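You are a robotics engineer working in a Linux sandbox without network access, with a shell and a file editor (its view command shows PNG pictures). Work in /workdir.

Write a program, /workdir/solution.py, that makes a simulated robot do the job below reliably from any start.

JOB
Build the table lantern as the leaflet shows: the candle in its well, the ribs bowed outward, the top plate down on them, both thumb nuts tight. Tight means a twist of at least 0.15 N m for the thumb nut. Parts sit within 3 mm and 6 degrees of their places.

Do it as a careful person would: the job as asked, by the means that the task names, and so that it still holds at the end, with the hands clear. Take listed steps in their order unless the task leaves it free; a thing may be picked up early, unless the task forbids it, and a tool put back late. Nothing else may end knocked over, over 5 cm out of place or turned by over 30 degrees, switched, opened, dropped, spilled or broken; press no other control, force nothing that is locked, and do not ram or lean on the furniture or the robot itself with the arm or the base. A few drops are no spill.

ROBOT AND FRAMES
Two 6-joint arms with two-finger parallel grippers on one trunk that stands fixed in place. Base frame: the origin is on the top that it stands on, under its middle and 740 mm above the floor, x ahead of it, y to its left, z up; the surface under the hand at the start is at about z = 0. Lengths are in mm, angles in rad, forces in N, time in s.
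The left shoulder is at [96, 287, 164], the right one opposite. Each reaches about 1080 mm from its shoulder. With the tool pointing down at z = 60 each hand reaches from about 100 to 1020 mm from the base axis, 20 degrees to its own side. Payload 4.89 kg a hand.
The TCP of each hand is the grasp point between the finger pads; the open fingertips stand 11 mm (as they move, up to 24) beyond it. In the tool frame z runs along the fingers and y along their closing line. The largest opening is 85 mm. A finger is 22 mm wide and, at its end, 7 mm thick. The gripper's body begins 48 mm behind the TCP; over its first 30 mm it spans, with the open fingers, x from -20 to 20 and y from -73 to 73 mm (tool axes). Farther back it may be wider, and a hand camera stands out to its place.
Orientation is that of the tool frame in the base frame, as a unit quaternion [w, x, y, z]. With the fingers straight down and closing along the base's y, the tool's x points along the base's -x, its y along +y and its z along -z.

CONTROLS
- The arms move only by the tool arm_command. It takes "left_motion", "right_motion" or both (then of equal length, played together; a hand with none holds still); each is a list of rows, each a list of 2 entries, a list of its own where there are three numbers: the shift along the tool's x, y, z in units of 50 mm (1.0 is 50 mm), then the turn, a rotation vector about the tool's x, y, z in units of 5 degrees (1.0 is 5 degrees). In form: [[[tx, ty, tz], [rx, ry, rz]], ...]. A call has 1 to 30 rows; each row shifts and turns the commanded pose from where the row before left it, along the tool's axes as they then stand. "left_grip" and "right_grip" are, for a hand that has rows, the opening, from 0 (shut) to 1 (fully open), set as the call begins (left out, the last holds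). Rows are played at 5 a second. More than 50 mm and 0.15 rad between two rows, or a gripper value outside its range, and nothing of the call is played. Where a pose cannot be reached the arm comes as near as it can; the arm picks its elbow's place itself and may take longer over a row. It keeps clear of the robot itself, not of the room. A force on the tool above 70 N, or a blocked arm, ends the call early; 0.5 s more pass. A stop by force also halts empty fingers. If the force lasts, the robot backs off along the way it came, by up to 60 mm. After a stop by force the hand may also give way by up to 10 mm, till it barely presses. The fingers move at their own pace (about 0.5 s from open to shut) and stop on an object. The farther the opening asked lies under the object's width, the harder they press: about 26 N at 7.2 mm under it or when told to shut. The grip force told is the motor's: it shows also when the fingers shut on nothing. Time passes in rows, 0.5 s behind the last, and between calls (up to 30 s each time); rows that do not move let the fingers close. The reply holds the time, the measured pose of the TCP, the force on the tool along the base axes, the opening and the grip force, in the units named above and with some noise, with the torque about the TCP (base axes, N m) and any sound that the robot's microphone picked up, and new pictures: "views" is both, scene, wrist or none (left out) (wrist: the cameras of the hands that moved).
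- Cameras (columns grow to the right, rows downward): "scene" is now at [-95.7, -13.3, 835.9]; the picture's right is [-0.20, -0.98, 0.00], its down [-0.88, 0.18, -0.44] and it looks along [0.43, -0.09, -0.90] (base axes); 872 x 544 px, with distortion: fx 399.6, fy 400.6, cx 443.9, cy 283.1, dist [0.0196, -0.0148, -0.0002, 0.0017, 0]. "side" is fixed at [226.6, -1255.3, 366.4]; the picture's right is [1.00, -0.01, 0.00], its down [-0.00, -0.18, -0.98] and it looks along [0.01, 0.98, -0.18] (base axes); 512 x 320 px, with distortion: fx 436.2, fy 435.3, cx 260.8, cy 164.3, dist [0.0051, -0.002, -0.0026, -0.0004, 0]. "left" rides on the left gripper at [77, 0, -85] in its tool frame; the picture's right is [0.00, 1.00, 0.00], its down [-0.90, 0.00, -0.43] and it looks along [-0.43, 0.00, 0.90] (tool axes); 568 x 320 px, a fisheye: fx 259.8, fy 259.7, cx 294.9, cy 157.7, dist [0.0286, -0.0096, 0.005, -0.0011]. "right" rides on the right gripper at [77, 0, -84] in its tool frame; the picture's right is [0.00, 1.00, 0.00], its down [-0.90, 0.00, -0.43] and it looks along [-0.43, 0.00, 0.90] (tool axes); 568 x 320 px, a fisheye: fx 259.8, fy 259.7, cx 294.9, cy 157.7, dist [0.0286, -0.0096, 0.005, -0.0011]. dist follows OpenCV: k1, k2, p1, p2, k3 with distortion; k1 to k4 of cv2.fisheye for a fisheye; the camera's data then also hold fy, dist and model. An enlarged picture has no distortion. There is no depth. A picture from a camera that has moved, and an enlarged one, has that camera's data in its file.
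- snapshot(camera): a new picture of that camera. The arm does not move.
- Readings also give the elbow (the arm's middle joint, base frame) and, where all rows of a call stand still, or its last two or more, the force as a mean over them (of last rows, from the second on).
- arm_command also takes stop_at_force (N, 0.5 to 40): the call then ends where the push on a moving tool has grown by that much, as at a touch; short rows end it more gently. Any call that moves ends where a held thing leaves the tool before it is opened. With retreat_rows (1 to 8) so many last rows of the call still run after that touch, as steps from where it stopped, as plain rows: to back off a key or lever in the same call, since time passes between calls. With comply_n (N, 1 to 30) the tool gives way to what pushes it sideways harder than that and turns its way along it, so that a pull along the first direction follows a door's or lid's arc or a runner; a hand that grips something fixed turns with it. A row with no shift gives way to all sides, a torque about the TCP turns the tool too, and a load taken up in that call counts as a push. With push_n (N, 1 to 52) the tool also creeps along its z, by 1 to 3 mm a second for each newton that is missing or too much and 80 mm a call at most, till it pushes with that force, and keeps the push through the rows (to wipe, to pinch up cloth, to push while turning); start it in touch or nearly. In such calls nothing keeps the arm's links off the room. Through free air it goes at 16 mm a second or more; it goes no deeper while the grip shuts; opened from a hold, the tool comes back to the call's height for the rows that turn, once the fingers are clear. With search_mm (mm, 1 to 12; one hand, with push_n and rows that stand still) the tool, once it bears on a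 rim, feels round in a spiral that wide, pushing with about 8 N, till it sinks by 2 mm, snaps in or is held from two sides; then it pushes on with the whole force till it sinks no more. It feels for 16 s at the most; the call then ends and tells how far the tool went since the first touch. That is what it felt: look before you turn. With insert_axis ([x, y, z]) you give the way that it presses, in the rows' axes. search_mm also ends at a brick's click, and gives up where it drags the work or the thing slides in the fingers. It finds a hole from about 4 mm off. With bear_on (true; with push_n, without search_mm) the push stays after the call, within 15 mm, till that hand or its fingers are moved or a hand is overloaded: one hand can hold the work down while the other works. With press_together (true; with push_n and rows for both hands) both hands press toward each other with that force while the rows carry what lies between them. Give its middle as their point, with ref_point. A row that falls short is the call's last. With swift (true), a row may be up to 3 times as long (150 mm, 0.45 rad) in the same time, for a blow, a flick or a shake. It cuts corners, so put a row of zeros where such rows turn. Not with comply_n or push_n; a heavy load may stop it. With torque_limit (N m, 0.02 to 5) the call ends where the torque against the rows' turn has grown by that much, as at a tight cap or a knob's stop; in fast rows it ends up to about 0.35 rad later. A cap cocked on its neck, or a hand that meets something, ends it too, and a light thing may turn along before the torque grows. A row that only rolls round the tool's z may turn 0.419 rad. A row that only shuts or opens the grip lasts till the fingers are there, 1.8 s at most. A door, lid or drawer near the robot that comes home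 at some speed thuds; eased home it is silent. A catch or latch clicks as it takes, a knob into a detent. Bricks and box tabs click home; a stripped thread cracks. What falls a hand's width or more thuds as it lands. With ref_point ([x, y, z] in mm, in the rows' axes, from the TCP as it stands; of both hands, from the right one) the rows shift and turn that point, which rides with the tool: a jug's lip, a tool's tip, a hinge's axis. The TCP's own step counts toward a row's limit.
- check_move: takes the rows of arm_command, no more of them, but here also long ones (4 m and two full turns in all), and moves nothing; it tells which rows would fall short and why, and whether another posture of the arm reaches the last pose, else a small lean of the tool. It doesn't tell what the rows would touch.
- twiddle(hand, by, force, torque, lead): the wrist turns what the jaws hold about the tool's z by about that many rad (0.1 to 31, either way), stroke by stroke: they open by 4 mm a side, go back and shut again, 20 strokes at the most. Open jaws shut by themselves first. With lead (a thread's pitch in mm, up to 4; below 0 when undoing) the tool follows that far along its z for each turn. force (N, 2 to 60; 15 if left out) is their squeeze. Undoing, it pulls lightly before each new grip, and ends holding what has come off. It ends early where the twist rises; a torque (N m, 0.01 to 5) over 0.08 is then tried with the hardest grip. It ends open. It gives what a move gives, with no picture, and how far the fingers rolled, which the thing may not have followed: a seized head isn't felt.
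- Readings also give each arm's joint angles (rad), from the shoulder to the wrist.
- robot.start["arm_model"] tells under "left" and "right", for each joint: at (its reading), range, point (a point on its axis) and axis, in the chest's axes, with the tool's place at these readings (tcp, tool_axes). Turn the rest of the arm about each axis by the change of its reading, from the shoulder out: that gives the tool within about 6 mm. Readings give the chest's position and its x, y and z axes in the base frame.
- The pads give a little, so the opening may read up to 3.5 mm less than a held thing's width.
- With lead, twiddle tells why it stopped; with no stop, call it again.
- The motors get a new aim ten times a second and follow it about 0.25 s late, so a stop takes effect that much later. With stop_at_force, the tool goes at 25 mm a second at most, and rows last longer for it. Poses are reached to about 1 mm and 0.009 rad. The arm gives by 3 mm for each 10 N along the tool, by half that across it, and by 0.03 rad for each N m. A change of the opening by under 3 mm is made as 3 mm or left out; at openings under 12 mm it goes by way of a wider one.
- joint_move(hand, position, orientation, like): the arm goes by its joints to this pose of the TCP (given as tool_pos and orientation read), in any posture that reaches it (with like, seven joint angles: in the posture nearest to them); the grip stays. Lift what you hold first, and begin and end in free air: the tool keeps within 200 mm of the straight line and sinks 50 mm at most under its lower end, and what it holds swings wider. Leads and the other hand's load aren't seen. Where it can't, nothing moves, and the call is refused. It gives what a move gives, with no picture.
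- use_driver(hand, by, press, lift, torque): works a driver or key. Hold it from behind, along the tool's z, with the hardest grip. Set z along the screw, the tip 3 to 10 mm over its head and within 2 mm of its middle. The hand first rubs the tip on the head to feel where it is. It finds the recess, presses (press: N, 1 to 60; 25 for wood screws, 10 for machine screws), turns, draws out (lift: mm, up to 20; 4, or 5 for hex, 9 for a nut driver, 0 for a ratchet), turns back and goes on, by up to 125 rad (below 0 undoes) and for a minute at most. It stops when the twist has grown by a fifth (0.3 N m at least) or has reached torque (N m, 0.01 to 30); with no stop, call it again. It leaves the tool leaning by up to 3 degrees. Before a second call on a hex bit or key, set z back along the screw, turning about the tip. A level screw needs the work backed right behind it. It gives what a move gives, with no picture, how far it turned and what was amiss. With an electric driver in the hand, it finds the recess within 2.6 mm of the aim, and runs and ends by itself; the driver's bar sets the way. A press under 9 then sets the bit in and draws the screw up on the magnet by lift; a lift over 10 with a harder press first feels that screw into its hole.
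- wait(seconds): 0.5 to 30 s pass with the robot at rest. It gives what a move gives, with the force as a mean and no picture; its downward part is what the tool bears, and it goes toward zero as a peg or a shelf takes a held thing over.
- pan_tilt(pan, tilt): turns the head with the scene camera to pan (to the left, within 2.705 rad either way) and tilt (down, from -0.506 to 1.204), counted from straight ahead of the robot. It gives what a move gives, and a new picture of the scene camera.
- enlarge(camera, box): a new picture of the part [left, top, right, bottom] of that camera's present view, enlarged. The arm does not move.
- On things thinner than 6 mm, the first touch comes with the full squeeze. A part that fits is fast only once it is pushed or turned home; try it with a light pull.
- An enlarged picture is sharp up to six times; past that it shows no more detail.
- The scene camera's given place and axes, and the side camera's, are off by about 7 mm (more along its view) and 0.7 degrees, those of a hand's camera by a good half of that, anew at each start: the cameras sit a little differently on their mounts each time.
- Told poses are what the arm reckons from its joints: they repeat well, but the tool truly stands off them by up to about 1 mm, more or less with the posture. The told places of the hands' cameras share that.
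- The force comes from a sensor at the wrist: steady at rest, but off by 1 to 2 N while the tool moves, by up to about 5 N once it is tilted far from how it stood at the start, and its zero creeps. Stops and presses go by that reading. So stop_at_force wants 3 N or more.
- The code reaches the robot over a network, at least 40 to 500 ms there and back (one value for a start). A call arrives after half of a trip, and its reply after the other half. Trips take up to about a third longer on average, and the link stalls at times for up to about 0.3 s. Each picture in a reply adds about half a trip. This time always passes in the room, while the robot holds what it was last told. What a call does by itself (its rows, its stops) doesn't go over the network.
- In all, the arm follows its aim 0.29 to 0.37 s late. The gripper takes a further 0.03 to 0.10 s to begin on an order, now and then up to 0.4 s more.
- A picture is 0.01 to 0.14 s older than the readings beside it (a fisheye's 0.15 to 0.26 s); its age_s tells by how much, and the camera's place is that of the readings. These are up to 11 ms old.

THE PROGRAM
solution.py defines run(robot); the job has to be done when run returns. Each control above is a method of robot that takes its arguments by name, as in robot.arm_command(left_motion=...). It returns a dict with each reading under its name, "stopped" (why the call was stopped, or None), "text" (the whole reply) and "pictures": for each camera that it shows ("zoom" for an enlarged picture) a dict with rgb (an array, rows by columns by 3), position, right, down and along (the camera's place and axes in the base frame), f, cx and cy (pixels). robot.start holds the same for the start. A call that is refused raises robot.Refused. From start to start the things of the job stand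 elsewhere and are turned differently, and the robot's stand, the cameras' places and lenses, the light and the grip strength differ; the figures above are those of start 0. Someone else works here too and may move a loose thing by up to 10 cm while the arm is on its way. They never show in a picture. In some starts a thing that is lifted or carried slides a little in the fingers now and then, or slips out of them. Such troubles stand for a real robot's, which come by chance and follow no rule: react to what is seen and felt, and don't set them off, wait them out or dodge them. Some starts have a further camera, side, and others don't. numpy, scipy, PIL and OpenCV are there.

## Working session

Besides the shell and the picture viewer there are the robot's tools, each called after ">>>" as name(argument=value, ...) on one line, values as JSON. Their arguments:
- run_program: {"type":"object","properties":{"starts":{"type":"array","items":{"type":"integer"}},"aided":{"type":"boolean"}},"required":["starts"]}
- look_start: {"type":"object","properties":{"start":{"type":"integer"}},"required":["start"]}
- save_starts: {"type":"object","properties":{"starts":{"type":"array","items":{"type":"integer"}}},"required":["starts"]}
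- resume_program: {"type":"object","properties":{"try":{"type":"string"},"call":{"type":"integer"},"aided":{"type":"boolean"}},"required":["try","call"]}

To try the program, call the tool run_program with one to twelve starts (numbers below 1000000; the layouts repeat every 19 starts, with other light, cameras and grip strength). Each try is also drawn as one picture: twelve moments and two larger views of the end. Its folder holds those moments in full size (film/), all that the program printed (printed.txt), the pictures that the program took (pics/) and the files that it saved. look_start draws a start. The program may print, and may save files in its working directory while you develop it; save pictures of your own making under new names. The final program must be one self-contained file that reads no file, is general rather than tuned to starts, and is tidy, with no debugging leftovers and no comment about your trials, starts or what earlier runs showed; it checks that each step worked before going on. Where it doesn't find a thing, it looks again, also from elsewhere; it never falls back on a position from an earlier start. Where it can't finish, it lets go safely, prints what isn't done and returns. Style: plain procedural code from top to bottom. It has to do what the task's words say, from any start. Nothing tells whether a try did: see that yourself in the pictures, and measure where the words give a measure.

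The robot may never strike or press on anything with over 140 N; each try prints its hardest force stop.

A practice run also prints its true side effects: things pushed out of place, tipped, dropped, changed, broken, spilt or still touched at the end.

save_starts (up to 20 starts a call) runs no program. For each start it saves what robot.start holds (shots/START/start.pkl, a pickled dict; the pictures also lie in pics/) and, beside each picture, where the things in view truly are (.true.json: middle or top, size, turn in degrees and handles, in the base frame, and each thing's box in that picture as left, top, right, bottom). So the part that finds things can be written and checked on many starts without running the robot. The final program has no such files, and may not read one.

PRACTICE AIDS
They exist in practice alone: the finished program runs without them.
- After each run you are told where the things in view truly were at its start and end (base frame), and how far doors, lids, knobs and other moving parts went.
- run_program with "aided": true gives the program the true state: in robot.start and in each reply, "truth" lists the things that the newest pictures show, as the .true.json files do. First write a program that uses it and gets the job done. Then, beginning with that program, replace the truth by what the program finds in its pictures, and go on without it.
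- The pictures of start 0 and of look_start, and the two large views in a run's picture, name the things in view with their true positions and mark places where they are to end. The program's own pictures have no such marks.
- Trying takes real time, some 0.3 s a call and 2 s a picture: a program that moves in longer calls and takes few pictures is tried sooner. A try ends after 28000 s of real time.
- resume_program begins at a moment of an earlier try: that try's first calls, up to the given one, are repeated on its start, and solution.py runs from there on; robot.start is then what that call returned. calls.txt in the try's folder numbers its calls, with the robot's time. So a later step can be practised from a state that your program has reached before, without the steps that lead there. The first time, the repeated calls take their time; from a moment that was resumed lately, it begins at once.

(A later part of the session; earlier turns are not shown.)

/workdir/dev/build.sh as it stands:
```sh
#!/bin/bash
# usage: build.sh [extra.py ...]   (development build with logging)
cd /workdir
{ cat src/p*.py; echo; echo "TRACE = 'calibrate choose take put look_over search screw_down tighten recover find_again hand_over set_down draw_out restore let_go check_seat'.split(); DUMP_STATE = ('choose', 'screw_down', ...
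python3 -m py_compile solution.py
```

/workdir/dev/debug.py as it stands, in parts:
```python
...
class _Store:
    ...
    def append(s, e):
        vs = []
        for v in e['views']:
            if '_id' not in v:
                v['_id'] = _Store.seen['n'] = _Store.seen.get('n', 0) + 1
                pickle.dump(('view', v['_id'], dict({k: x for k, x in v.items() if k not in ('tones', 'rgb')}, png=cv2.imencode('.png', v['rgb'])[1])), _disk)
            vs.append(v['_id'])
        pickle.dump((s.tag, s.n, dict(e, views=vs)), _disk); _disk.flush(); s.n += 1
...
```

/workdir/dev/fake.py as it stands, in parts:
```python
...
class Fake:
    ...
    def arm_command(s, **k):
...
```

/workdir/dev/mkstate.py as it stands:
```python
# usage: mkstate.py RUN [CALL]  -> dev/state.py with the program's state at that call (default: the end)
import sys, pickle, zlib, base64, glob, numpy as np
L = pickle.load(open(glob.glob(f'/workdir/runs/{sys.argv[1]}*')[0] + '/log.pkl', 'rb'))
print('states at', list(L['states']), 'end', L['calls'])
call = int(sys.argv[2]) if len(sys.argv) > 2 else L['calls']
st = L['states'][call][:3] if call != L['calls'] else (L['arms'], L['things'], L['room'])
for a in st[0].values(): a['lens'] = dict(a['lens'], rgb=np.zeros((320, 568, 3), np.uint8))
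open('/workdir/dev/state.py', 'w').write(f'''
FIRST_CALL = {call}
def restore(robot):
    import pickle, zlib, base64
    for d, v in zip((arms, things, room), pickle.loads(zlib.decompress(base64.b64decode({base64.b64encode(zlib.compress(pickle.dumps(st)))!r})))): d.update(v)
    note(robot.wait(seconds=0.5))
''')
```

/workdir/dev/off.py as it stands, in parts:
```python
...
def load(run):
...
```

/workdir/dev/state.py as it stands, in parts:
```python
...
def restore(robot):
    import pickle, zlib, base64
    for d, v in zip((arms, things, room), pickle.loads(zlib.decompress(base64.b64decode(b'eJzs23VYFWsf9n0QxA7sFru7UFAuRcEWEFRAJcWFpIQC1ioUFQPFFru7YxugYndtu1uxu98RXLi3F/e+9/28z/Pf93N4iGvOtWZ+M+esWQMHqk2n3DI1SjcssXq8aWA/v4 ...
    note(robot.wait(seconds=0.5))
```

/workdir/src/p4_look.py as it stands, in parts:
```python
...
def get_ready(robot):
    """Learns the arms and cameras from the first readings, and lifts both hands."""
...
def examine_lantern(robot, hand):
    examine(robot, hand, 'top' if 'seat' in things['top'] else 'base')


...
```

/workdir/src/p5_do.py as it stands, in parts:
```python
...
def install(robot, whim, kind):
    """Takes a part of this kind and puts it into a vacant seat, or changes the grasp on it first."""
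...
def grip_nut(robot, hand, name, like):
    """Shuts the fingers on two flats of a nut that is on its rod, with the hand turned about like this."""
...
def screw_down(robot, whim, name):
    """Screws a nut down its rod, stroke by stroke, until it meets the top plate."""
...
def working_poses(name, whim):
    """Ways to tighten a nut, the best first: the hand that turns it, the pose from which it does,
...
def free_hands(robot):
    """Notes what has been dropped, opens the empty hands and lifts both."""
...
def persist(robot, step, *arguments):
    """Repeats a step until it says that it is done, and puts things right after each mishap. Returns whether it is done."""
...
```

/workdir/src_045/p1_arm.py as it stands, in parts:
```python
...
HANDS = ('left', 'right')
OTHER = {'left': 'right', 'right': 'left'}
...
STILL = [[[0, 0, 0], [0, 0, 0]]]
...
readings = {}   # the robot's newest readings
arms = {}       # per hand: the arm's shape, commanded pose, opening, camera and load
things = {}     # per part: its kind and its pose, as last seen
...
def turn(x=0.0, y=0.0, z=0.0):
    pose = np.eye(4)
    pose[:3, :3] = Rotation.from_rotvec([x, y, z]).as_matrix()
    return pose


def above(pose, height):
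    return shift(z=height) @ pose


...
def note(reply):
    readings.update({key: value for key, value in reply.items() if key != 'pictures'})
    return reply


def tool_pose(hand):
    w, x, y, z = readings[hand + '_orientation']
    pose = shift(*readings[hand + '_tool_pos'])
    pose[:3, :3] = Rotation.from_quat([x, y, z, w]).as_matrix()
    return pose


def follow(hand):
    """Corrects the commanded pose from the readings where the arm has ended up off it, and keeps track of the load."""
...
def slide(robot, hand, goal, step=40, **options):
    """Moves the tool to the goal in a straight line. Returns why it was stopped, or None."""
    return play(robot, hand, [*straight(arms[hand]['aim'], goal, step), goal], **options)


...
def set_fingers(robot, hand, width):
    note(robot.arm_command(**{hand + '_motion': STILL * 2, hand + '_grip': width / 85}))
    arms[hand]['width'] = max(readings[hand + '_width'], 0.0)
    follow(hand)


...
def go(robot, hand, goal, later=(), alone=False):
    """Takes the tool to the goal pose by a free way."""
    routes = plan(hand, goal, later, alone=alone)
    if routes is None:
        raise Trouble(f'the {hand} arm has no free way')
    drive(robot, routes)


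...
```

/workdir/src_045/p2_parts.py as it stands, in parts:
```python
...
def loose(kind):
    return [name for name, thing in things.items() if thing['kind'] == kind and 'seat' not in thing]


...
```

>>> resume_program(try="051_start159", call=254, aided=true)

```text
start 159: the program ran to its end; ended at 627 s after 184 calls; force stops 0; side effects: ln base is still touched; ln nut0 is still touched; picture: runs/053_start159/film.png
truly, at the start (base frame, mm): lantern base middle [272.0, 78.0, 78.0], turned -34.0 degrees; electric candle middle [563.0, 390.0, 35.0], turned -177.0 degrees; lantern rib middle [320.0, 226.0, 75.0], turned 90.0 degrees; lantern rib middle [365.0, 226.0, 75.0], turned 90.0 degrees; lantern rib middle [410.0, 226.0, 75.0], turned 90.0 degrees; lantern rib middle [320.0, -127.0, 75.0], turned -90.0 degrees; lantern rib middle [365.0, -127.0, 75.0], turned -90.0 degrees; lantern rib middle [410.0, -127.0, 75.0], turned -90.0 degrees; top plate middle [464.0, -337.0, 24.0], turned -52.0 degrees; thumb nut middle [358.0, 322.0, 8.0], turned 111.0 degrees; thumb nut middle [420.0, 328.0, 8.0], turned 50.0 degrees; leaflet middle [605.0, 56.0, 133.0], turned -87.0 degrees; axle cap middle [390.0, -470.0, 9.0], turned -90.0 degrees
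truly, at the end (base frame, mm): lantern base middle [277.0, 85.0, 80.0], turned -28.0 degrees; electric candle middle [563.0, 390.0, 35.0], turned -177.0 degrees; lantern rib middle [320.0, 226.0, 75.0], turned 90.0 degrees; lantern rib middle [365.0, 226.0, 75.0], turned 90.0 degrees; lantern rib middle [410.0, 226.0, 75.0], turned 90.0 degrees; lantern rib middle [320.0, -127.0, 75.0], turned -90.0 degrees; lantern rib middle [365.0, -127.0, 75.0], turned -90.0 degrees; lantern rib middle [410.0, -127.0, 75.0], turned -90.0 degrees; top plate middle [464.0, -337.0, 24.0], turned -52.0 degrees; thumb nut middle [230.0, 109.0, 154.0], turned 76.0 degrees; thumb nut middle [420.0, 328.0, 8.0], turned 50.0 degrees; leaflet middle [605.0, 56.0, 133.0], turned -87.0 degrees
noise [0.02 0.02 0.01 0.03 0.02 0.02 0.02 0.03 0.03 0.03]
0 [0.2, 0.1, 0.1] [0.12 0.14 0.11 0.1 ] [0.15 0.13 0.12 0.12] [-0.13 -0.1  -0.11 -0.09] [-0.09 -0.09 -0.07 -0.07] r100 b-29 r104 b-28
25 [-1.5, -2.1, 10.4] [0.15 0.15 0.15 0.14] [0.18 0.17 0.17 0.17] [-0.08 -0.08 -0.07 -0.07] [-0.11 -0.11 -0.1  -0.1 ] r101 b-28 r104 b-28
0 [1.0, 0.0, 0.2] [0.17 0.15 0.14 0.14] [0.15 0.14 0.14 0.12] [-0.12 -0.11 -0.1  -0.09] [-0.06 -0.06 -0.07 -0.05] r99 b-28 r104 b-28
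-15 [3.2, -2.6, -5.8] [0.13 0.12 0.12 0.11] [0.15 0.14 0.14 0.13] [-0.13 -0.11 -0.11 -0.1 ] [-0.1 -0.1 -0.1 -0.1] r101 b-28 r104 b-28
0 [3.1, -2.4, -5.1] [0.13 0.12 0.1  0.1 ] [0.09 0.07 0.07 0.07] [-0.15 -0.14 -0.13 -0.13] [-0.14 -0.14 -0.13 -0.13] r99 b-28 r104 b-28
```

```bash
cd /workdir; cat > dev/t30.py <<'EOF'
import sys,pickle,glob,numpy as np
L=pickle.load(open(glob.glob(f'/workdir/runs/{sys.argv[1]}*')[0]+'/log.pkl','rb')); lo=int(sys.argv[2]); hi=int(sys.argv[3]) if len(sys.argv)>3 else 10**6; last=None
for c in sorted(L['truth']):
    if not lo<=c<=hi: continue
    t=L['truth'][c]
    s=' '.join('%s(%d %d %d|%d)'%(x['name'].split()[-1],*x['centre'],x['yaw']) for x in t if x['name'] in('lantern base','top plate','thumb nut'))
    if s!=last: print(c,s)
    last=s
EOF
python3 dev/t30.py 046_start159 495; echo; python3 dev/t30.py 052_start159 0 | head -30
```

```text
495 base(271 78 78|-34) plate(271 78 162|-34) nut(226 108 156|116) nut(381 212 26|90)
503 base(271 78 78|-34) plate(271 78 162|-34) nut(226 108 156|116) nut(381 213 26|90)
505 base(271 78 78|-34) plate(271 78 162|-34) nut(226 108 156|116) nut(381 213 41|90)
506 base(271 78 78|-34) plate(271 78 162|-34) nut(226 108 156|116) nut(381 213 86|90)
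507 base(271 78 78|-34) plate(271 78 162|-34) nut(226 108 156|116) nut(168 -128 74|90)
509 base(271 78 78|-34) plate(271 78 162|-34) nut(226 108 156|116) nut(170 -127 14|90)
510 base(271 78 78|-34) plate(271 78 162|-34) nut(226 108 156|116) nut(170 -132 13|90)
527 base(271 78 78|-34) plate(271 78 162|-34) nut(226 108 156|116) nut(169 -132 13|91)
529 base(271 78 78|-34) plate(271 78 162|-34) nut(226 108 156|116) nut(170 -132 28|91)
530 base(271 78 78|-34) plate(271 78 162|-34) nut(226 108 156|116) nut(170 -132 74|91)
531 base(271 78 78|-34) plate(271 78 162|-34) nut(226 108 156|116) nut(194 297 72|133)
532 base(271 78 78|-34) plate(271 78 162|-34) nut(226 108 156|116) nut(195 297 12|133)
533 base(271 78 78|-34) plate(271 78 162|-34) nut(226 108 156|116) nut(193 301 8|141)
545 base(271 78 78|-34) plate(271 78 162|-34) nut(226 108 156|116) nut(193 300 23|141)
546 base(271 78 78|-34) plate(271 78 162|-34) nut(226 108 156|116) nut(193 300 68|141)
547 base(271 78 78|-34) plate(271 78 162|-34) nut(226 108 156|116) nut(323 43 209|-5)
548 base(271 78 78|-34) plate(271 78 162|-34) nut(226 108 156|116) nut(323 43 209|-4)
550 base(271 78 78|-34) plate(271 78 162|-34) nut(226 108 156|116) nut(316 47 171|-4)
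553 base(271 78 78|-34) plate(271 78 162|-34) nut(226 108 156|116) nut(316 47 166|-4)
555 base(271 77 78|-33) plate(271 77 162|-33) nut(226 107 156|117) nut(317 47 156|-4)
557 base(271 77 78|-33) plate(271 77 162|-33) nut(226 107 156|117) nut(316 47 156|-4)
569 base(271 77 78|-34) plate(271 77 162|-33) nut(226 107 156|117) nut(316 47 156|-5)
570 base(271 77 78|-34) plate(271 77 162|-34) nut(226 107 155|150) nut(316 47 156|-5)
577 base(271 77 78|-34) plate(271 77 162|-34) nut(226 107 155|-150) nut(316 47 156|-5)
584 base(271 77 78|-34) plate(271 77 162|-33) nut(226 107 155|-150) nut(316 47 156|-5)
585 base(272 77 78|-34) plate(271 77 162|-34) nut(227 107 154|-90) nut(316 47 156|-5)
591 base(271 77 78|-34) plate(271 77 162|-34) nut(227 107 154|-90) nut(316 47 156|-5)
592 base(271 78 78|-34) plate(271 77 162|-34) nut(227 108 153|-30) nut(316 47 156|-5)
598 base(271 78 78|-35) plate(271 78 162|-34) nut(226 109 153|-30) nut(315 47 156|-6)
599 base(271 78 78|-35) plate(271 78 162|-35) nut(227 109 153|30) nut(316 47 156|-6)
608 base(271 78 78|-35) plate(271 78 162|-35) nut(227 109 152|90) nut(316 47 156|-6)
615 base(271 78 78|-35) plate(271 78 162|-34) nut(227 109 151|163) nut(316 47 156|-6)
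627 base(271 78 78|-35) plate(271 78 162|-35) nut(227 109 151|163) nut(316 47 156|49)
634 base(271 79 78|-34) plate(271 79 162|-34) nut(227 109 151|163) nut(316 48 156|49)
635 base(272 79 78|-34) plate(271 78 162|-34) nut(227 109 151|163) nut(316 48 155|109)
642 base(272 79 78|-34) plate(271 78 162|-34) nut(227 109 151|163) nut(316 48 154|168)
648 base(272 79 78|-34) plate(271 79 162|-34) nut(227 109 151|163) nut(316 49 154|168)
649 base(272 79 78|-34) plate(272 79 162|-34) nut(227 109 151|164) nut(317 49 154|-131)
655 base(272 79 78|-34) plate(272 79 162|-34) nut(228 109 151|164) nut(317 49 154|-132)
656 base(272 79 78|-34) plate(272 79 162|-34) nut(228 109 151|164) nut(317 49 153|-73)
663 base(273 79 78|-34) plate(272 79 162|-34) nut(228 109 151|163) nut(317 48 152|-12)
671 base(273 79 78|-34) plate(272 79 162|-34) nut(228 110 151|164) nut(317 49 152|-12)
672 base(273 79 78|-34) plate(272 79 162|-34) nut(228 110 151|164) nut(317 49 152|48)
679 base(273 80 78|-34) plate(273 79 162|-34) nut(228 110 151|164) nut(318 49 151|-20)
693 base(273 80 78|-34) plate(273 79 162|-34) nut(228 110 151|164) nut(318 50 151|-20)
695 base(273 80 78|-34) plate(273 79 162|-34) nut(229 110 151|164) nut(318 49 151|-20)
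696 base(273 80 78|-34) plate(274 80 162|-34) nut(229 110 151|156) nut(318 50 151|-20)
699 base(273 80 78|-34) plate(273 80 162|-34) nut(229 110 151|158) nut(318 50 151|-18)
708 base(273 80 78|-34) plate(273 80 162|-34) nut(229 111 151|158) nut(318 50 151|-18)
710 base(274 80 78|-34) plate(274 80 162|-34) nut(229 111 151|158) nut(318 50 151|-18)
712 base(274 80 78|-34) plate(274 80 162|-34) nut(229 110 151|158) nut(318 49 151|-18)
713 base(274 80 78|-35) plate(274 80 162|-34) nut(229 110 151|161) nut(318 49 151|-30)
716 base(274 80 78|-35) plate(274 80 162|-34) nut(229 110 151|160) nut(318 49 151|-32)
733 base(274 80 78|-35) plate(274 80 162|-34) nut(230 110 151|160) nut(318 49 151|-32)
734 base(274 80 78|-34) plate(274 80 162|-34) nut(230 110 151|160) nut(319 49 151|-32)
735 base(274 80 78|-34) plate(274 80 162|-34) nut(230 111 151|147) nut(319 49 151|-32)

683 base(273 80 78|-34) plate(273 79 162|-34) nut(228 110 151|164) nut(318 49 151|-20)
691 base(273 80 78|-34) plate(272 79 162|-34) nut(228 110 151|153) nut(318 49 151|-30)
692 base(273 80 78|-34) plate(272 79 162|-34) nut(228 110 151|152) nut(318 49 151|-31)
694 base(273 80 78|-34) plate(272 79 162|-34) nut(228 110 151|147) nut(318 49 151|-36)
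695 base(273 80 78|-34) plate(272 79 162|-34) nut(228 110 151|147) nut(317 49 151|-36)
697 base(273 80 78|-34) plate(272 79 162|-34) nut(228 110 151|147) nut(317 50 151|-36)
700 base(272 80 78|-34) plate(272 79 162|-34) nut(228 110 151|147) nut(317 50 151|-36)
704 base(272 80 78|-34) plate(272 80 162|-34) nut(228 110 151|147) nut(317 50 151|-36)
706 base(272 80 78|-34) plate(271 80 162|-34) nut(227 111 151|147) nut(316 50 151|-36)
707 base(272 81 78|-34) plate(271 80 162|-34) nut(227 111 151|147) nut(316 50 151|-36)
709 base(271 81 78|-34) plate(271 80 162|-34) nut(227 111 151|147) nut(316 50 151|-36)
710 base(271 81 78|-34) plate(270 80 162|-34) nut(226 111 151|147) nut(316 51 151|-36)
711 base(271 81 78|-34) plate(270 80 162|-34) nut(226 111 151|145) nut(316 51 151|-36)
712 base(270 81 78|-34) plate(270 80 162|-34) nut(226 111 151|144) nut(315 51 151|-37)
713 base(270 81 78|-34) plate(270 81 162|-34) nut(226 111 151|142) nut(315 51 151|-37)
714 base(270 81 78|-34) plate(269 80 162|-34) nut(225 111 151|139) nut(315 50 151|-37)
715 base(270 81 78|-34) plate(269 80 162|-34) nut(225 111 151|139) nut(314 50 151|-37)
716 base(269 81 78|-35) plate(269 80 162|-35) nut(225 112 151|138) nut(314 50 151|-38)
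717 base(269 81 78|-35) plate(268 80 162|-35) nut(225 112 151|136) nut(313 50 151|-38)
718 base(269 81 78|-35) plate(268 80 162|-35) nut(225 112 151|136) nut(313 50 151|-39)
719 base(269 81 78|-35) plate(268 81 162|-35) nut(225 112 151|134) nut(313 50 151|-39)
720 base(269 81 78|-35) plate(268 81 162|-35) nut(225 112 151|131) nut(313 50 151|-39)
724 base(269 81 78|-35) plate(268 81 162|-35) nut(225 112 151|131) nut(312 50 151|-39)
725 base(268 81 78|-35) plate(268 81 162|-35) nut(225 112 151|131) nut(312 50 151|-39)
726 base(268 81 78|-35) plate(268 81 162|-35) nut(224 112 151|131) nut(312 50 151|-39)
727 base(268 81 78|-35) plate(268 81 162|-35) nut(224 113 151|131) nut(312 50 151|-39)
732 base(268 82 78|-36) plate(267 81 162|-36) nut(224 113 151|131) nut(312 50 151|-39)
734 base(268 82 78|-36) plate(267 82 162|-36) nut(224 113 151|131) nut(312 50 151|-39)
735 base(268 82 78|-36) plate(267 82 162|-36) nut(224 113 151|131) nut(312 51 151|-39)
736 base(267 82 78|-35) plate(267 82 162|-35) nut(223 113 151|130) nut(311 51 151|-39)
```

```bash
cd /workdir; python3 dev/mkstate.py 046_start159 682 >/dev/null; cat > dev/xlib.py <<'EOF'

def rel(robot, hand, name=None):
    r = note(robot.arm_command(**{hand + '_motion': STILL}, views='wrist'))
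    t = r['truth']; base = [x for x in t if x['name'] == 'lantern base'][0]['yaw']
    ns = [sorted([x for x in t if x['name'] == 'thumb nut'], key=lambda x: np.hypot(*(x['centre'] - things[n]['pose'][:3, 3])[:2]))[0] for n in ([name] if name else ['nut 1', 'nut 2'])]
    return 'r' + ','.join('%d' % ((n['yaw'] - base) % 360) for n in ns) + ' b%d' % base
def step(robot, hand, deg, n=3):
    r = note(robot.arm_command(**{hand + '_motion': [[[0, 0, 0], [0, 0, deg / 5]]] + STILL}))
    arms[hand]['aim'] = arms[hand]['aim'] @ turn(z=np.radians(deg))
    return np.mean([r[hand + '_wrist_torque'][2]] + [note(robot.wait(seconds=0.5))[hand + '_wrist_torque'][2] for _ in range(n - 1)])
def spin(robot, hand, degs, **k):
    r = note(robot.arm_command(**{hand + '_motion': [[[0, 0, 0], [0, 0, deg / 5]] for deg in degs] + STILL}, **k))
    arms[hand]['aim'] = arms[hand]['aim'] @ turn(z=np.radians(sum(degs))); follow(hand)
    extra = [l for l in r['text'].split('\n') if not l.startswith(('left', 'right', 'chest', 'head', 'clock'))]
    if extra: print('   !', extra)
def brace(robot, name, press=4):
    for hand in HANDS: set_fingers(robot, hand, 39)
    hand, grip, rest = working_poses(name, 0)[0]
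    other = OTHER[hand]
    set_fingers(robot, other, 0)
    go(robot, hand, above(grip, 60), [grip]); examine_lantern(robot, hand)
    go(robot, other, above(rest, 25), alone=True)
    slide(robot, other, above(rest, -8), 2, stop_at_force=5)
    slide(robot, other, above(arms[other]['aim'], -press), 1)
    return hand, other, grip
def off(robot, hand):
    arms[hand]['aim'] = tool_pose(hand)
    set_fingers(robot, hand, 39)
    slide(robot, hand, above(arms[hand]['aim'], 60), 15)
EOF
cat > dev/x19.py <<'EOF'

def run(robot):
    restore(robot)
    for name in ('nut 1', 'nut 2'):
        hand, other, grip = brace(robot, name)
        print(name, rel(robot, hand), 'zero %.2f' % step(robot, hand, 0))
        for k in range(5):
            grip_nut(robot, hand, name, grip)
            spin(robot, hand, [-20, 0, 0] + [23.9] * 5)
            print('fast', readings[hand + '_wrist_torque'][2], readings[hand + '_width'], rel(robot, hand))
            off(robot, hand)
        grip_nut(robot, hand, name, grip @ turn(z=np.radians(90)))
        print('back', *['%.2f %s |' % (step(robot, hand, -5), rel(robot, hand, name).split()[0]) for _ in range(20)])
        off(robot, hand)
        slide(robot, other, above(arms[other]['aim'], 40), 10); free_hands(robot)
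EOF
dev/build.sh dev/state.py dev/xlib.py dev/x19.py
```

```text
(no output)
```

>>> resume_program(try="046_start159", call=682, aided=true)

```text
start 159: the program ran to its end; ended at 1726 s after 289 calls; force stops 0; side effects: none; picture: runs/054_start159/film.png
truly, at the start (base frame, mm): lantern base middle [272.0, 78.0, 78.0], turned -34.0 degrees; electric candle middle [563.0, 390.0, 35.0], turned -177.0 degrees; lantern rib middle [320.0, 226.0, 75.0], turned 90.0 degrees; lantern rib middle [365.0, 226.0, 75.0], turned 90.0 degrees; lantern rib middle [410.0, 226.0, 75.0], turned 90.0 degrees; lantern rib middle [320.0, -127.0, 75.0], turned -90.0 degrees; lantern rib middle [365.0, -127.0, 75.0], turned -90.0 degrees; lantern rib middle [410.0, -127.0, 75.0], turned -90.0 degrees; top plate middle [464.0, -337.0, 24.0], turned -52.0 degrees; thumb nut middle [358.0, 322.0, 8.0], turned 111.0 degrees; thumb nut middle [420.0, 328.0, 8.0], turned 50.0 degrees; leaflet middle [605.0, 56.0, 133.0], turned -87.0 degrees; axle cap middle [390.0, -470.0, 9.0], turned -90.0 degrees
truly, at the end (base frame, mm): lantern base middle [273.0, 78.0, 78.0], turned -34.0 degrees; electric candle middle [274.0, 78.0, 41.0], turned 128.0 degrees; lantern rib middle [304.0, 124.0, 75.0], turned 56.0 degrees; lantern rib middle [249.0, 128.0, 75.0], turned 116.0 degrees; lantern rib middle [328.0, 75.0, 75.0], turned -4.0 degrees; lantern rib middle [243.0, 34.0, 75.0], turned -125.0 degrees; lantern rib middle [219.0, 83.0, 75.0], turned 176.0 degrees; lantern rib middle [297.0, 29.0, 75.0], turned -64.0 degrees; top plate middle [273.0, 79.0, 162.0], turned -34.0 degrees; thumb nut middle [229.0, 109.0, 151.0], turned 150.0 degrees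; thumb nut middle [318.0, 48.0, 151.0], turned -31.0 degrees; leaflet middle [605.0, 56.0, 133.0], turned -87.0 degrees
nut 1 r198,14 b-34 zero 0.05
fast 0.1 25.6 r181,14 b-34
fast 0.24 25.9 r181,14 b-34
fast 0.24 25.9 r181,14 b-34
fast 0.24 25.9 r181,14 b-34
fast 0.22 25.9 r181,14 b-34
back -0.10 r184 | -0.23 r185 | -0.15 r185 | -0.13 r185 | -0.06 r185 | 0.02 r184 | -0.13 r184 | -0.22 r185 | -0.19 r185 | -0.11 r185 | -0.06 r185 | 0.02 r184 | -0.14 r184 | -0.23 r185 | -0.17 r185 | -0.10 r185 | -0.06 r185 | 0.03 r185 | -0.10 r185 | -0.22 r185 |
nut 2 r185,14 b-34 zero 0.06
fast 0.11 25.3 r185,4 b-34
fast 0.23 25.6 r184,3 b-34
fast 0.23 25.9 r184,3 b-34
fast 0.24 25.9 r185,4 b-35
fast 0.24 25.6 r185,4 b-35
back -0.22 r4 | -0.18 r4 | -0.10 r4 | -0.07 r4 | -0.01 r4 | -0.05 r4 | -0.22 r4 | -0.21 r4 | -0.13 r4 | -0.05 r4 | -0.05 r4 | -0.07 r4 | -0.26 r4 | -0.16 r4 | -0.14 r4 | -0.08 r4 | -0.02 r4 | -0.07 r4 | -0.22 r4 | -0.17 r4 |
```

```bash
cd /workdir; cat > dev/x20.py <<'EOF'

def run(robot):
    get_ready(robot); persist(robot, survey)
    def state():
        t = readings['truth']; b = [x for x in t if x['name'] == 'lantern base'][0]
        ax = np.array([np.cos(np.radians(b['yaw'])), np.sin(np.radians(b['yaw']))])
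        return {'AB'[int((np.array(n['centre'][:2]) - b['centre'][:2]) @ ax > 0)]: (int((n['yaw'] - b['yaw']) % 360), n['foot_top_z'][0]) for n in t if n['name'] == 'thumb nut' and n['centre'][2] > 140}
    def one(robot, whim, left):
        install(robot, whim, 'nut'); return len(loose('nut')) < left
    for left in (2, 1): persist(robot, one, left)
    note(robot.wait(seconds=0.5)); note(robot.arm_command(left_motion=STILL, views='scene')); a = state()
    def down(robot, whim, name): screw_down(robot, whim, name); return True
    for name in ('nut 1', 'nut 2'): persist(robot, down, name)
    note(robot.arm_command(left_motion=STILL, views='scene')); b = state()
    print('put', a, 'down', b, 'diff', {k: (b[k][0] - a[k][0] + 180) % 360 - 180 for k in a})
EOF
dev/build.sh dev/x20.py
```

```text
(no output)
```

>>> run_program(starts=[159,173,174,175], aided=true)

```text
start 159: the program ran to its end; ended at 445 s after 253 calls; force stops 0; side effects: none; picture: runs/055_start159/film.png
truly, at the start (base frame, mm): lantern base middle [272.0, 78.0, 78.0], turned -34.0 degrees; electric candle middle [563.0, 390.0, 35.0], turned -177.0 degrees; lantern rib middle [320.0, 226.0, 75.0], turned 90.0 degrees; lantern rib middle [365.0, 226.0, 75.0], turned 90.0 degrees; lantern rib middle [410.0, 226.0, 75.0], turned 90.0 degrees; lantern rib middle [320.0, -127.0, 75.0], turned -90.0 degrees; lantern rib middle [365.0, -127.0, 75.0], turned -90.0 degrees; lantern rib middle [410.0, -127.0, 75.0], turned -90.0 degrees; top plate middle [464.0, -337.0, 24.0], turned -52.0 degrees; thumb nut middle [358.0, 322.0, 8.0], turned 111.0 degrees; thumb nut middle [420.0, 328.0, 8.0], turned 50.0 degrees; leaflet middle [605.0, 56.0, 133.0], turned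 -87.0 degrees; axle cap middle [390.0, -470.0, 9.0], turned -90.0 degrees
truly, at the end (base frame, mm): lantern base middle [299.0, 98.0, 78.0], turned -66.0 degrees; electric candle middle [563.0, 390.0, 35.0], turned -177.0 degrees; lantern rib middle [320.0, 226.0, 75.0], turned 90.0 degrees; lantern rib middle [365.0, 226.0, 75.0], turned 90.0 degrees; lantern rib middle [410.0, 226.0, 75.0], turned 90.0 degrees; lantern rib middle [320.0, -127.0, 75.0], turned -90.0 degrees; lantern rib middle [365.0, -127.0, 75.0], turned -90.0 degrees; lantern rib middle [410.0, -127.0, 75.0], turned -90.0 degrees; top plate middle [464.0, -337.0, 24.0], turned -52.0 degrees; thumb nut middle [277.0, 147.0, 151.0], turned 40.0 degrees; thumb nut middle [321.0, 49.0, 151.0], turned -35.0 degrees; leaflet middle [605.0, 56.0, 133.0], turned -87.0 degrees
the base is not where it was
put {'A': (93, 149.0), 'B': (31, 149.0)} down {'A': (106, 144.0), 'B': (31, 144.0)} diff {'A': 13, 'B': 0}

start 173: the program ran to its end; ended at 777 s after 414 calls; force stops 0; side effects: none; picture: runs/055_start173/film.png
truly, at the start (base frame, mm): lantern base middle [265.0, 156.0, 78.0], turned -17.0 degrees; electric candle middle [462.0, 222.0, 35.0], turned 6.0 degrees; lantern rib middle [320.0, 327.0, 75.0], turned 90.0 degrees; lantern rib middle [365.0, 327.0, 75.0], turned 90.0 degrees; lantern rib middle [410.0, 327.0, 75.0], turned 90.0 degrees; lantern rib middle [320.0, -27.0, 75.0], turned -90.0 degrees; lantern rib middle [365.0, -27.0, 75.0], turned -90.0 degrees; lantern rib middle [410.0, -27.0, 75.0], turned -90.0 degrees; top plate middle [488.0, -180.0, 24.0], turned 10.0 degrees; thumb nut middle [490.0, 320.0, 8.0], turned 140.0 degrees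; thumb nut middle [310.0, 469.0, 8.0], turned -127.0 degrees; axle cap middle [390.0, -370.0, 9.0], turned -90.0 degrees; green gear middle [405.0, -455.0, 10.0], turned 180.0 degrees; leaflet middle [629.0, -650.0, 133.0], turned -90.0 degrees; axle cap middle [330.0, -375.0, 9.0], turned -90.0 degrees
truly, at the end (base frame, mm): lantern base middle [235.0, 214.0, 78.0], turned 50.0 degrees; electric candle middle [462.0, 222.0, 35.0], turned 6.0 degrees; lantern rib middle [320.0, 327.0, 75.0], turned 90.0 degrees; lantern rib middle [365.0, 327.0, 75.0], turned 90.0 degrees; lantern rib middle [410.0, 327.0, 75.0], turned 90.0 degrees; lantern rib middle [320.0, -27.0, 75.0], turned -90.0 degrees; lantern rib middle [365.0, -27.0, 75.0], turned -90.0 degrees; lantern rib middle [410.0, -27.0, 75.0], turned -90.0 degrees; top plate middle [488.0, -180.0, 24.0], turned 10.0 degrees; thumb nut middle [270.0, 255.0, 151.0], turned 179.0 degrees; thumb nut middle [200.0, 173.0, 151.0], turned 171.0 degrees; leaflet middle [624.0, 149.0, 133.0], turned -91.0 degrees
the base is not where it was
the base is not where it was
the base is not where it was
the base is not where it was
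the base is not where it was
the base is not where it was
put {'B': (122, 149.0), 'A': (121, 149.0)} down {'B': (129, 144.0), 'A': (121, 144.0)} diff {'B': 7, 'A': 0}

start 174: the program ran to its end; ended at 929 s after 503 calls; force stops 0; side effects: none; picture: runs/055_start174/film.png
truly, at the start (base frame, mm): lantern base middle [356.0, 98.0, 78.0], turned 14.0 degrees; electric candle middle [494.0, 271.0, 35.0], turned -176.0 degrees; lantern rib middle [320.0, 227.0, 75.0], turned 90.0 degrees; lantern rib middle [365.0, 227.0, 75.0], turned 90.0 degrees; lantern rib middle [410.0, 227.0, 75.0], turned 90.0 degrees; lantern rib middle [320.0, -127.0, 75.0], turned -90.0 degrees; lantern rib middle [365.0, -127.0, 75.0], turned -90.0 degrees; lantern rib middle [410.0, -127.0, 75.0], turned -90.0 degrees; top plate middle [408.0, -316.0, 24.0], turned 160.0 degrees; thumb nut middle [188.0, 57.0, 8.0], turned -177.0 degrees; thumb nut middle [187.0, 238.0, 8.0], turned -62.0 degrees; leaflet middle [575.0, 9.0, 133.0], turned -93.0 degrees
truly, at the end (base frame, mm): lantern base middle [245.0, 300.0, 78.0], turned 60.0 degrees; electric candle middle [494.0, 271.0, 35.0], turned -176.0 degrees; lantern rib middle [320.0, 227.0, 75.0], turned 90.0 degrees; lantern rib middle [365.0, 227.0, 75.0], turned 90.0 degrees; lantern rib middle [410.0, 227.0, 75.0], turned 90.0 degrees; lantern rib middle [320.0, -127.0, 75.0], turned -90.0 degrees; lantern rib middle [365.0, -127.0, 75.0], turned -90.0 degrees; lantern rib middle [410.0, -127.0, 75.0], turned -90.0 degrees; top plate middle [408.0, -316.0, 24.0], turned 160.0 degrees; thumb nut middle [218.0, 254.0, 151.0], turned -120.0 degrees; thumb nut middle [272.0, 347.0, 151.0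], turned -31.0 degrees
the base is not where it was
the base is not where it was
the base is not where it was
the base is not where it was
the base is not where it was
the base is not where it was
the base is not where it was
the base is not where it was
the base is not where it was
the base is not where it was
put {'A': (180, 149.0), 'B': (269, 149.0)} down {'A': (180, 144.0), 'B': (269, 144.0)} diff {'A': 0, 'B': 0}

start 175: the program ran to its end; ended at 500 s after 247 calls; force stops 0; side effects: none; picture: runs/055_start175/film.png
truly, at the start (base frame, mm): lantern base middle [162.0, 113.0, 78.0], turned -175.0 degrees; electric candle middle [162.0, 271.0, 35.0], turned -66.0 degrees; lantern rib middle [220.0, 327.0, 75.0], turned 90.0 degrees; lantern rib middle [265.0, 327.0, 75.0], turned 90.0 degrees; lantern rib middle [310.0, 327.0, 75.0], turned 90.0 degrees; lantern rib middle [220.0, -27.0, 75.0], turned -90.0 degrees; lantern rib middle [265.0, -27.0, 75.0], turned -90.0 degrees; lantern rib middle [310.0, -27.0, 75.0], turned -90.0 degrees; top plate middle [353.0, -237.0, 24.0], turned 137.0 degrees; thumb nut middle [234.0, 535.0, 8.0], turned -165.0 degrees; thumb nut middle [245.0, 249.0, 8.0], turned -176.0 degrees; axle cap middle [290.0, -370.0, 9.0], turned -90.0 degrees; green gear middle [305.0, -455.0, 10.0], turned 180.0 degrees; leaflet middle [521.0, 109.0, 133.0], turned -92.0 degrees; axle cap middle [230.0, -375.0, 9.0], turned -90.0 degrees; leaflet middle [529.0, -650.0, 133.0], turned -90.0 degrees
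truly, at the end (base frame, mm): lantern base middle [164.0, 112.0, 78.0], turned -175.0 degrees; electric candle middle [162.0, 271.0, 35.0], turned -66.0 degrees; lantern rib middle [220.0, 327.0, 75.0], turned 90.0 degrees; lantern rib middle [265.0, 327.0, 75.0], turned 90.0 degrees; lantern rib middle [310.0, 327.0, 75.0], turned 90.0 degrees; lantern rib middle [220.0, -27.0, 75.0], turned -90.0 degrees; lantern rib middle [265.0, -27.0, 75.0], turned -90.0 degrees; lantern rib middle [310.0, -27.0, 75.0], turned -90.0 degrees; top plate middle [353.0, -237.0, 24.0], turned 137.0 degrees; thumb nut middle [110.0, 108.0, 151.0], turned -160.0 degrees; thumb nut middle [218.0, 117.0, 151.0], turned -165.0 degrees; leaflet middle [521.0, 109.0, 133.0], turned -92.0 degrees
put {'B': (0, 149.0), 'A': (358, 149.0)} down {'B': (15, 144.0), 'A': (10, 144.0)} diff {'B': 15, 'A': 12}
```

```bash
cd /workdir; cat > dev/t31.py <<'EOF'
import sys,pickle,glob,numpy as np,re
for d in sorted(sum([glob.glob(f'/workdir/runs/{r}*') for r in sys.argv[1:]],[])):
    try: L=pickle.load(open(d+'/log.pkl','rb'))
    except Exception as e: continue
    if not L.get('truth'): continue
    log=open(d+'/log.txt').read().split('\n')
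    sd=[int(l.split()[0]) for l in log if ' screw_down' in l]; ti=[int(l.split()[0]) for l in log if ' tighten' in l]
    if not sd or not ti: continue
    hist={'A':[], 'B':[]}; idx={}
    for k in sorted(L['truth']):
        t=L['truth'][k]; base=[x for x in t if 'base' in x['name']]; nuts=[x for x in t if x['name']=='thumb nut']
        if not base: continue
        b=base[0]; ax=np.array([np.cos(np.radians(b['yaw'])),np.sin(np.radians(b['yaw']))])
        for i,n in enumerate(nuts):
            u=(np.array(n['centre'][:2])-b['centre'][:2])@ax
            if 150<n['centre'][2]<157 and abs(abs(u)-54)<3:
                hist['AB'[int(u>0)]].append((k,(n['yaw']-b['yaw'])%360,n['centre'][2]))
                if len(nuts)==2: idx['AB'[int(u>0)]]=i
    out=[]
    for r,h in hist.items():
        first=min(k for k,_,z in h if z<155.5)
        put=[y for k,y,z in h if k<=sd[0]]
        down=[y for k,y,z in h if k<=ti[0]][-1]
        out.append('%s nut%d put@%d turn@%d put %s down %+d end %+d'%(r,idx[r],h[0][0],first,sorted(set(int(p) for p in put)),(down-put[-1]+180)%360-180,(h[-1][1]-put[-1]+180)%360-180))
    print(d[-8:],' | '.join(out))
EOF
python3 dev/t31.py 042 044 046
```

```text
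start132 A nut0 put@310 turn@430 put [298, 299] down +69 end +61 | B nut1 put@356 turn@377 put [28] down -49 end -69
start133 A nut0 put@276 turn@409 put [29, 30] down +36 end +18 | B nut1 put@332 turn@352 put [61] down -26 end -41
start134 A nut1 put@280 turn@346 put [180] down +44 end +46 | B nut0 put@332 turn@407 put [270] down -14 end -25
start135 A nut1 put@328 turn@411 put [151] down +30 end +33 | B nut0 put@260 turn@348 put [121, 122] down -33 end -75
start136 A nut0 put@276 turn@373 put [180] down +69 end +48 | B nut1 put@301 turn@314 put [268] down -43 end -43
start137 A nut1 put@302 turn@424 put [30] down +32 end +20 | B nut0 put@344 turn@370 put [298] down -31 end -47
start138 A nut0 put@340 turn@414 put [120] down +68 end +62 | B nut1 put@289 turn@360 put [89] down -47 end -40
start139 A nut0 put@331 turn@408 put [210] down +33 end +22 | B nut1 put@289 turn@352 put [181] down -35 end -42
start140 A nut0 put@278 turn@317 put [122, 123] down +41 end +15 | B nut1 put@303 turn@388 put [61] down -17 end -21
start141 A nut1 put@264 turn@373 put [331] down +71 end +64 | B nut0 put@289 turn@313 put [61] down -41 end -43
start142 A nut1 put@274 turn@315 put [300] down +33 end +16 | B nut0 put@302 turn@392 put [1] down -17 end -32
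start143 A nut0 put@286 turn@390 put [91] down +73 end +45 | B nut1 put@315 turn@336 put [180] down -41 end -43
start144 A nut0 put@425 turn@439 put [0] down +48 end +45 | B nut1 put@398 turn@502 put [300, 301] down -45 end -56
start145 A nut1 put@421 turn@434 put [359] down +45 end +48 | B nut0 put@376 turn@507 put [179] down -30 end -42
start146 A nut1 put@298 turn@313 put [60] down +50 end +50 | B nut0 put@272 turn@385 put [31] down -30 end -29
start147 A nut0 put@331 turn@344 put [89] down +44 end +28 | B nut1 put@287 turn@406 put [150] down -34 end -43
start150 A nut1 put@314 turn@327 put [359] down +39 end +2 | B nut0 put@269 turn@395 put [120] down -5 end -32
start162 A nut1 put@278 turn@317 put [186] down +55 end +40 | B nut0 put@304 turn@371 put [58] down -42 end -40
start163 A nut1 put@298 turn@378 put [25] down +75 end +65 | B nut0 put@272 turn@322 put [60] down -42 end -57
start164 A nut1 put@339 turn@416 put [331] down +71 end +70 | B nut0 put@310 turn@361 put [241] down -49 end -60
start165 A nut1 put@313 turn@327 put [60] down +53 end +31 | B nut0 put@285 turn@389 put [0, 359] down -32 end -43
start166 A nut0 put@342 turn@424 put [30] down +66 end +62 | B nut1 put@287 turn@366 put [180] down -39 end -43
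start152 A nut1 put@625 turn@824 put [58, 59] down +39 end +31 | B nut0 put@809 turn@891 put [330] down -21 end -45
start153 A nut0 put@681 turn@765 put [31] down +66 end +59 | B nut1 put@509 turn@705 put [60, 61] down -40 end -57
start154 A nut1 put@529 turn@542 put [239] down +39 end +35 | B nut0 put@473 turn@615 put [179] down -3 end -10
start158 A nut0 put@557 turn@635 put [216] down +63 end +58 | B nut1 put@411 turn@577 put [333] down -33 end -43
start159 A nut0 put@459 turn@570 put [150] down +48 end +31 | B nut1 put@555 turn@635 put [29] down -15 end -27
start171 A nut0 put@365 turn@551 put [300, 301] down +22 end +20 | B nut1 put@474 turn@498 put [300, 301] down -36 end -57
start172 A nut0 put@460 turn@540 put [120] down +62 end +60 | B nut1 put@377 turn@483 put [330] down -44 end -56
```

```bash
cd /workdir; cat > dev/t32.py <<'EOF'
import sys,pickle,glob,numpy as np,re
pool={}
for d in sorted(sum([glob.glob(f'/workdir/runs/{r}*') for r in sys.argv[1:]],[])):
    try: L=pickle.load(open(d+'/log.pkl','rb'))
    except Exception as e: continue
    if not L.get('truth'): continue
    log=open(d+'/log.txt').read().split('\n')
    sd=[int(l.split()[0]) for l in log if ' screw_down' in l]
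    if not sd: continue
    hist={'A':[], 'B':[]}
    for k in sorted(L['truth']):
        t=L['truth'][k]; base=[x for x in t if 'base' in x['name']]; nuts=[x for x in t if x['name']=='thumb nut']
        if not base or k<sd[0]-3: continue
        b=base[0]; ax=np.array([np.cos(np.radians(b['yaw'])),np.sin(np.radians(b['yaw']))])
        for i,n in enumerate(nuts):
            u=(np.array(n['centre'][:2])-b['centre'][:2])@ax
            if 150<n['centre'][2]<157 and abs(abs(u)-54)<3:
                hist['AB'[int(u>0)]].append((k,(n['yaw']-b['yaw'])%360,n['centre'][2],*n['foot_top_z']))
    out=[]
    for r,h in hist.items():
        if not h: continue
        h=np.array(h); th=np.r_[0,np.cumsum((-np.diff(h[:,1])+22)%360-22)]; dz=th/360*.8
        lo=np.maximum(h[:,2]-8,h[:,3]-.5)+dz; hi=np.minimum(h[:,2]-7,h[:,3]+.5)+dz
        e=th<2050
        out.append('%s total %4d z0 early [%.2f %.2f] late [%.2f %.2f]'%(r,th[-1],lo[e].max(),hi[e].min(),lo[~e].max(initial=0),hi[~e].min(initial=999)))
    print(d[-12:],' | '.join(out))
EOF
python3 dev/t32.py 055 042 044 046
```

```text
042_start132 A total 2099 z0 early [148.50 148.66] late [148.16 148.64] | B total 2229 z0 early [148.66 148.83] late [148.66 148.91]
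042_start133 A total 2142 z0 early [148.51 148.68] late [148.26 148.68] | B total 2201 z0 early [148.67 148.84] late [148.67 148.86]
042_start134 A total 2114 z0 early [148.54 148.54] late [148.20 148.69] | B total 2185 z0 early [148.71 148.88] late [148.71 148.83]
042_start135 A total 2127 z0 early [148.52 148.68] late [148.23 148.68] | B total 2235 z0 early [148.69 148.85] late [148.69 148.87]
042_start136 A total 2112 z0 early [148.55 148.55] late [148.19 148.64] | B total 2203 z0 early [148.72 148.72] late [148.72 148.89]
042_start137 A total 2140 z0 early [148.50 148.67] late [148.26 148.67] | B total 2207 z0 early [148.71 148.88] late [148.71 148.87]
042_start138 A total 2098 z0 early [148.55 148.55] late [148.16 148.65] | B total 2200 z0 early [148.69 148.86] late [148.69 148.89]
042_start139 A total 2138 z0 early [148.52 148.52] late [148.25 148.69] | B total 2202 z0 early [148.66 148.83] late [148.66 148.88]
042_start140 A total 2145 z0 early [148.50 148.66] late [148.27 148.66] | B total 2181 z0 early [148.68 148.85] late [148.68 148.84]
042_start141 A total 2096 z0 early [148.55 148.55] late [148.16 148.64] | B total 2203 z0 early [148.69 148.85] late [148.68 148.89]
042_start142 A total 2144 z0 early [148.55 148.55] late [148.26 148.71] | B total 2192 z0 early [148.71 148.88] late [148.72 148.84]
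044_start143 A total 2115 z0 early [148.52 148.69] late [148.20 148.64] | B total 2203 z0 early [148.66 148.83] late [148.66 148.89]
044_start144 A total 2115 z0 early [148.55 148.55] late [148.20 148.69] | B total 2216 z0 early [148.69 148.86] late [148.69 148.90]
044_start145 A total 2112 z0 early [148.51 148.68] late [148.20 148.67] | B total 2202 z0 early [148.72 148.72] late [148.72 148.87]
044_start146 A total 2110 z0 early [148.51 148.67] late [148.19 148.67] | B total 2189 z0 early [148.71 148.87] late [148.71 148.86]
044_start147 A total 2132 z0 early [148.54 148.54] late [148.24 148.70] | B total 2203 z0 early [148.72 148.88] late [148.72 148.87]
044_start150 A total 2158 z0 early [148.53 148.53] late [148.30 148.70] | B total 2192 z0 early [148.68 148.84] late [148.68 148.81]
044_start162 A total 2120 z0 early [148.54 148.54] late [148.21 148.68] | B total 2200 z0 early [148.72 148.72] late [148.72 148.89]
044_start163 A total 2095 z0 early [148.54 148.54] late [148.66 148.63] | B total 2217 z0 early [148.69 148.85] late [148.69 148.89]
044_start164 A total 2090 z0 early [148.52 148.68] late [148.14 148.64] | B total 2220 z0 early [148.67 148.83] late [148.67 148.91]
044_start165 A total 2129 z0 early [148.54 148.54] late [148.23 148.68] | B total 2203 z0 early [148.70 148.87] late [148.70 148.87]
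044_start166 A total 2098 z0 early [148.54 148.54] late [148.16 148.65] | B total 2203 z0 early [148.71 148.88] late [148.71 148.89]
046_start152 A total 2129 z0 early [148.51 148.68] late [148.23 148.68] | B total 2205 z0 early [148.67 148.83] late [148.67 148.84]
046_start153 A total 2101 z0 early [148.54 148.54] late [148.17 148.65] | B total 2217 z0 early [148.68 148.85] late [148.68 148.89]
046_start154 A total 2125 z0 early [148.53 148.53] late [148.23 148.69] | B total 2170 z0 early [148.68 148.84] late [148.68 148.81]
046_start158 A total 2102 z0 early [148.55 148.55] late [148.18 148.66] | B total 2203 z0 early [148.70 148.86] late [148.69 148.87]
046_start159 A total 2129 z0 early [148.56 148.56] late [148.23 148.69] | B total 2187 z0 early [148.68 148.85] late [148.68 148.83]
046_start171 A total 2140 z0 early [148.52 148.52] late [148.26 148.68] | B total 2217 z0 early [148.72 148.88] late [148.72 148.88]
046_start172 A total 2100 z0 early [148.54 148.54] late [148.17 148.66] | B total 2216 z0 early [148.68 148.85] late [148.68 148.90]
055_start159 A total 2147 z0 early [148.51 148.68] late [148.27 148.68] | B total 2160 z0 early [148.67 148.84] late [148.68 148.80]
055_start173 A total 2160 z0 early [148.53 148.70] late [148.30 148.70] | B total 2153 z0 early [148.68 148.84] late [148.67 148.78]
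055_start174 A total 2160 z0 early [148.55 148.55] late [148.30 148.72] | B total 2160 z0 early [148.73 148.89] late [148.73 148.77]
055_start175 A total 2148 z0 early [148.50 148.67] late [148.27 148.67] | B total 2145 z0 early [148.72 148.88] late [148.72 148.77]
```

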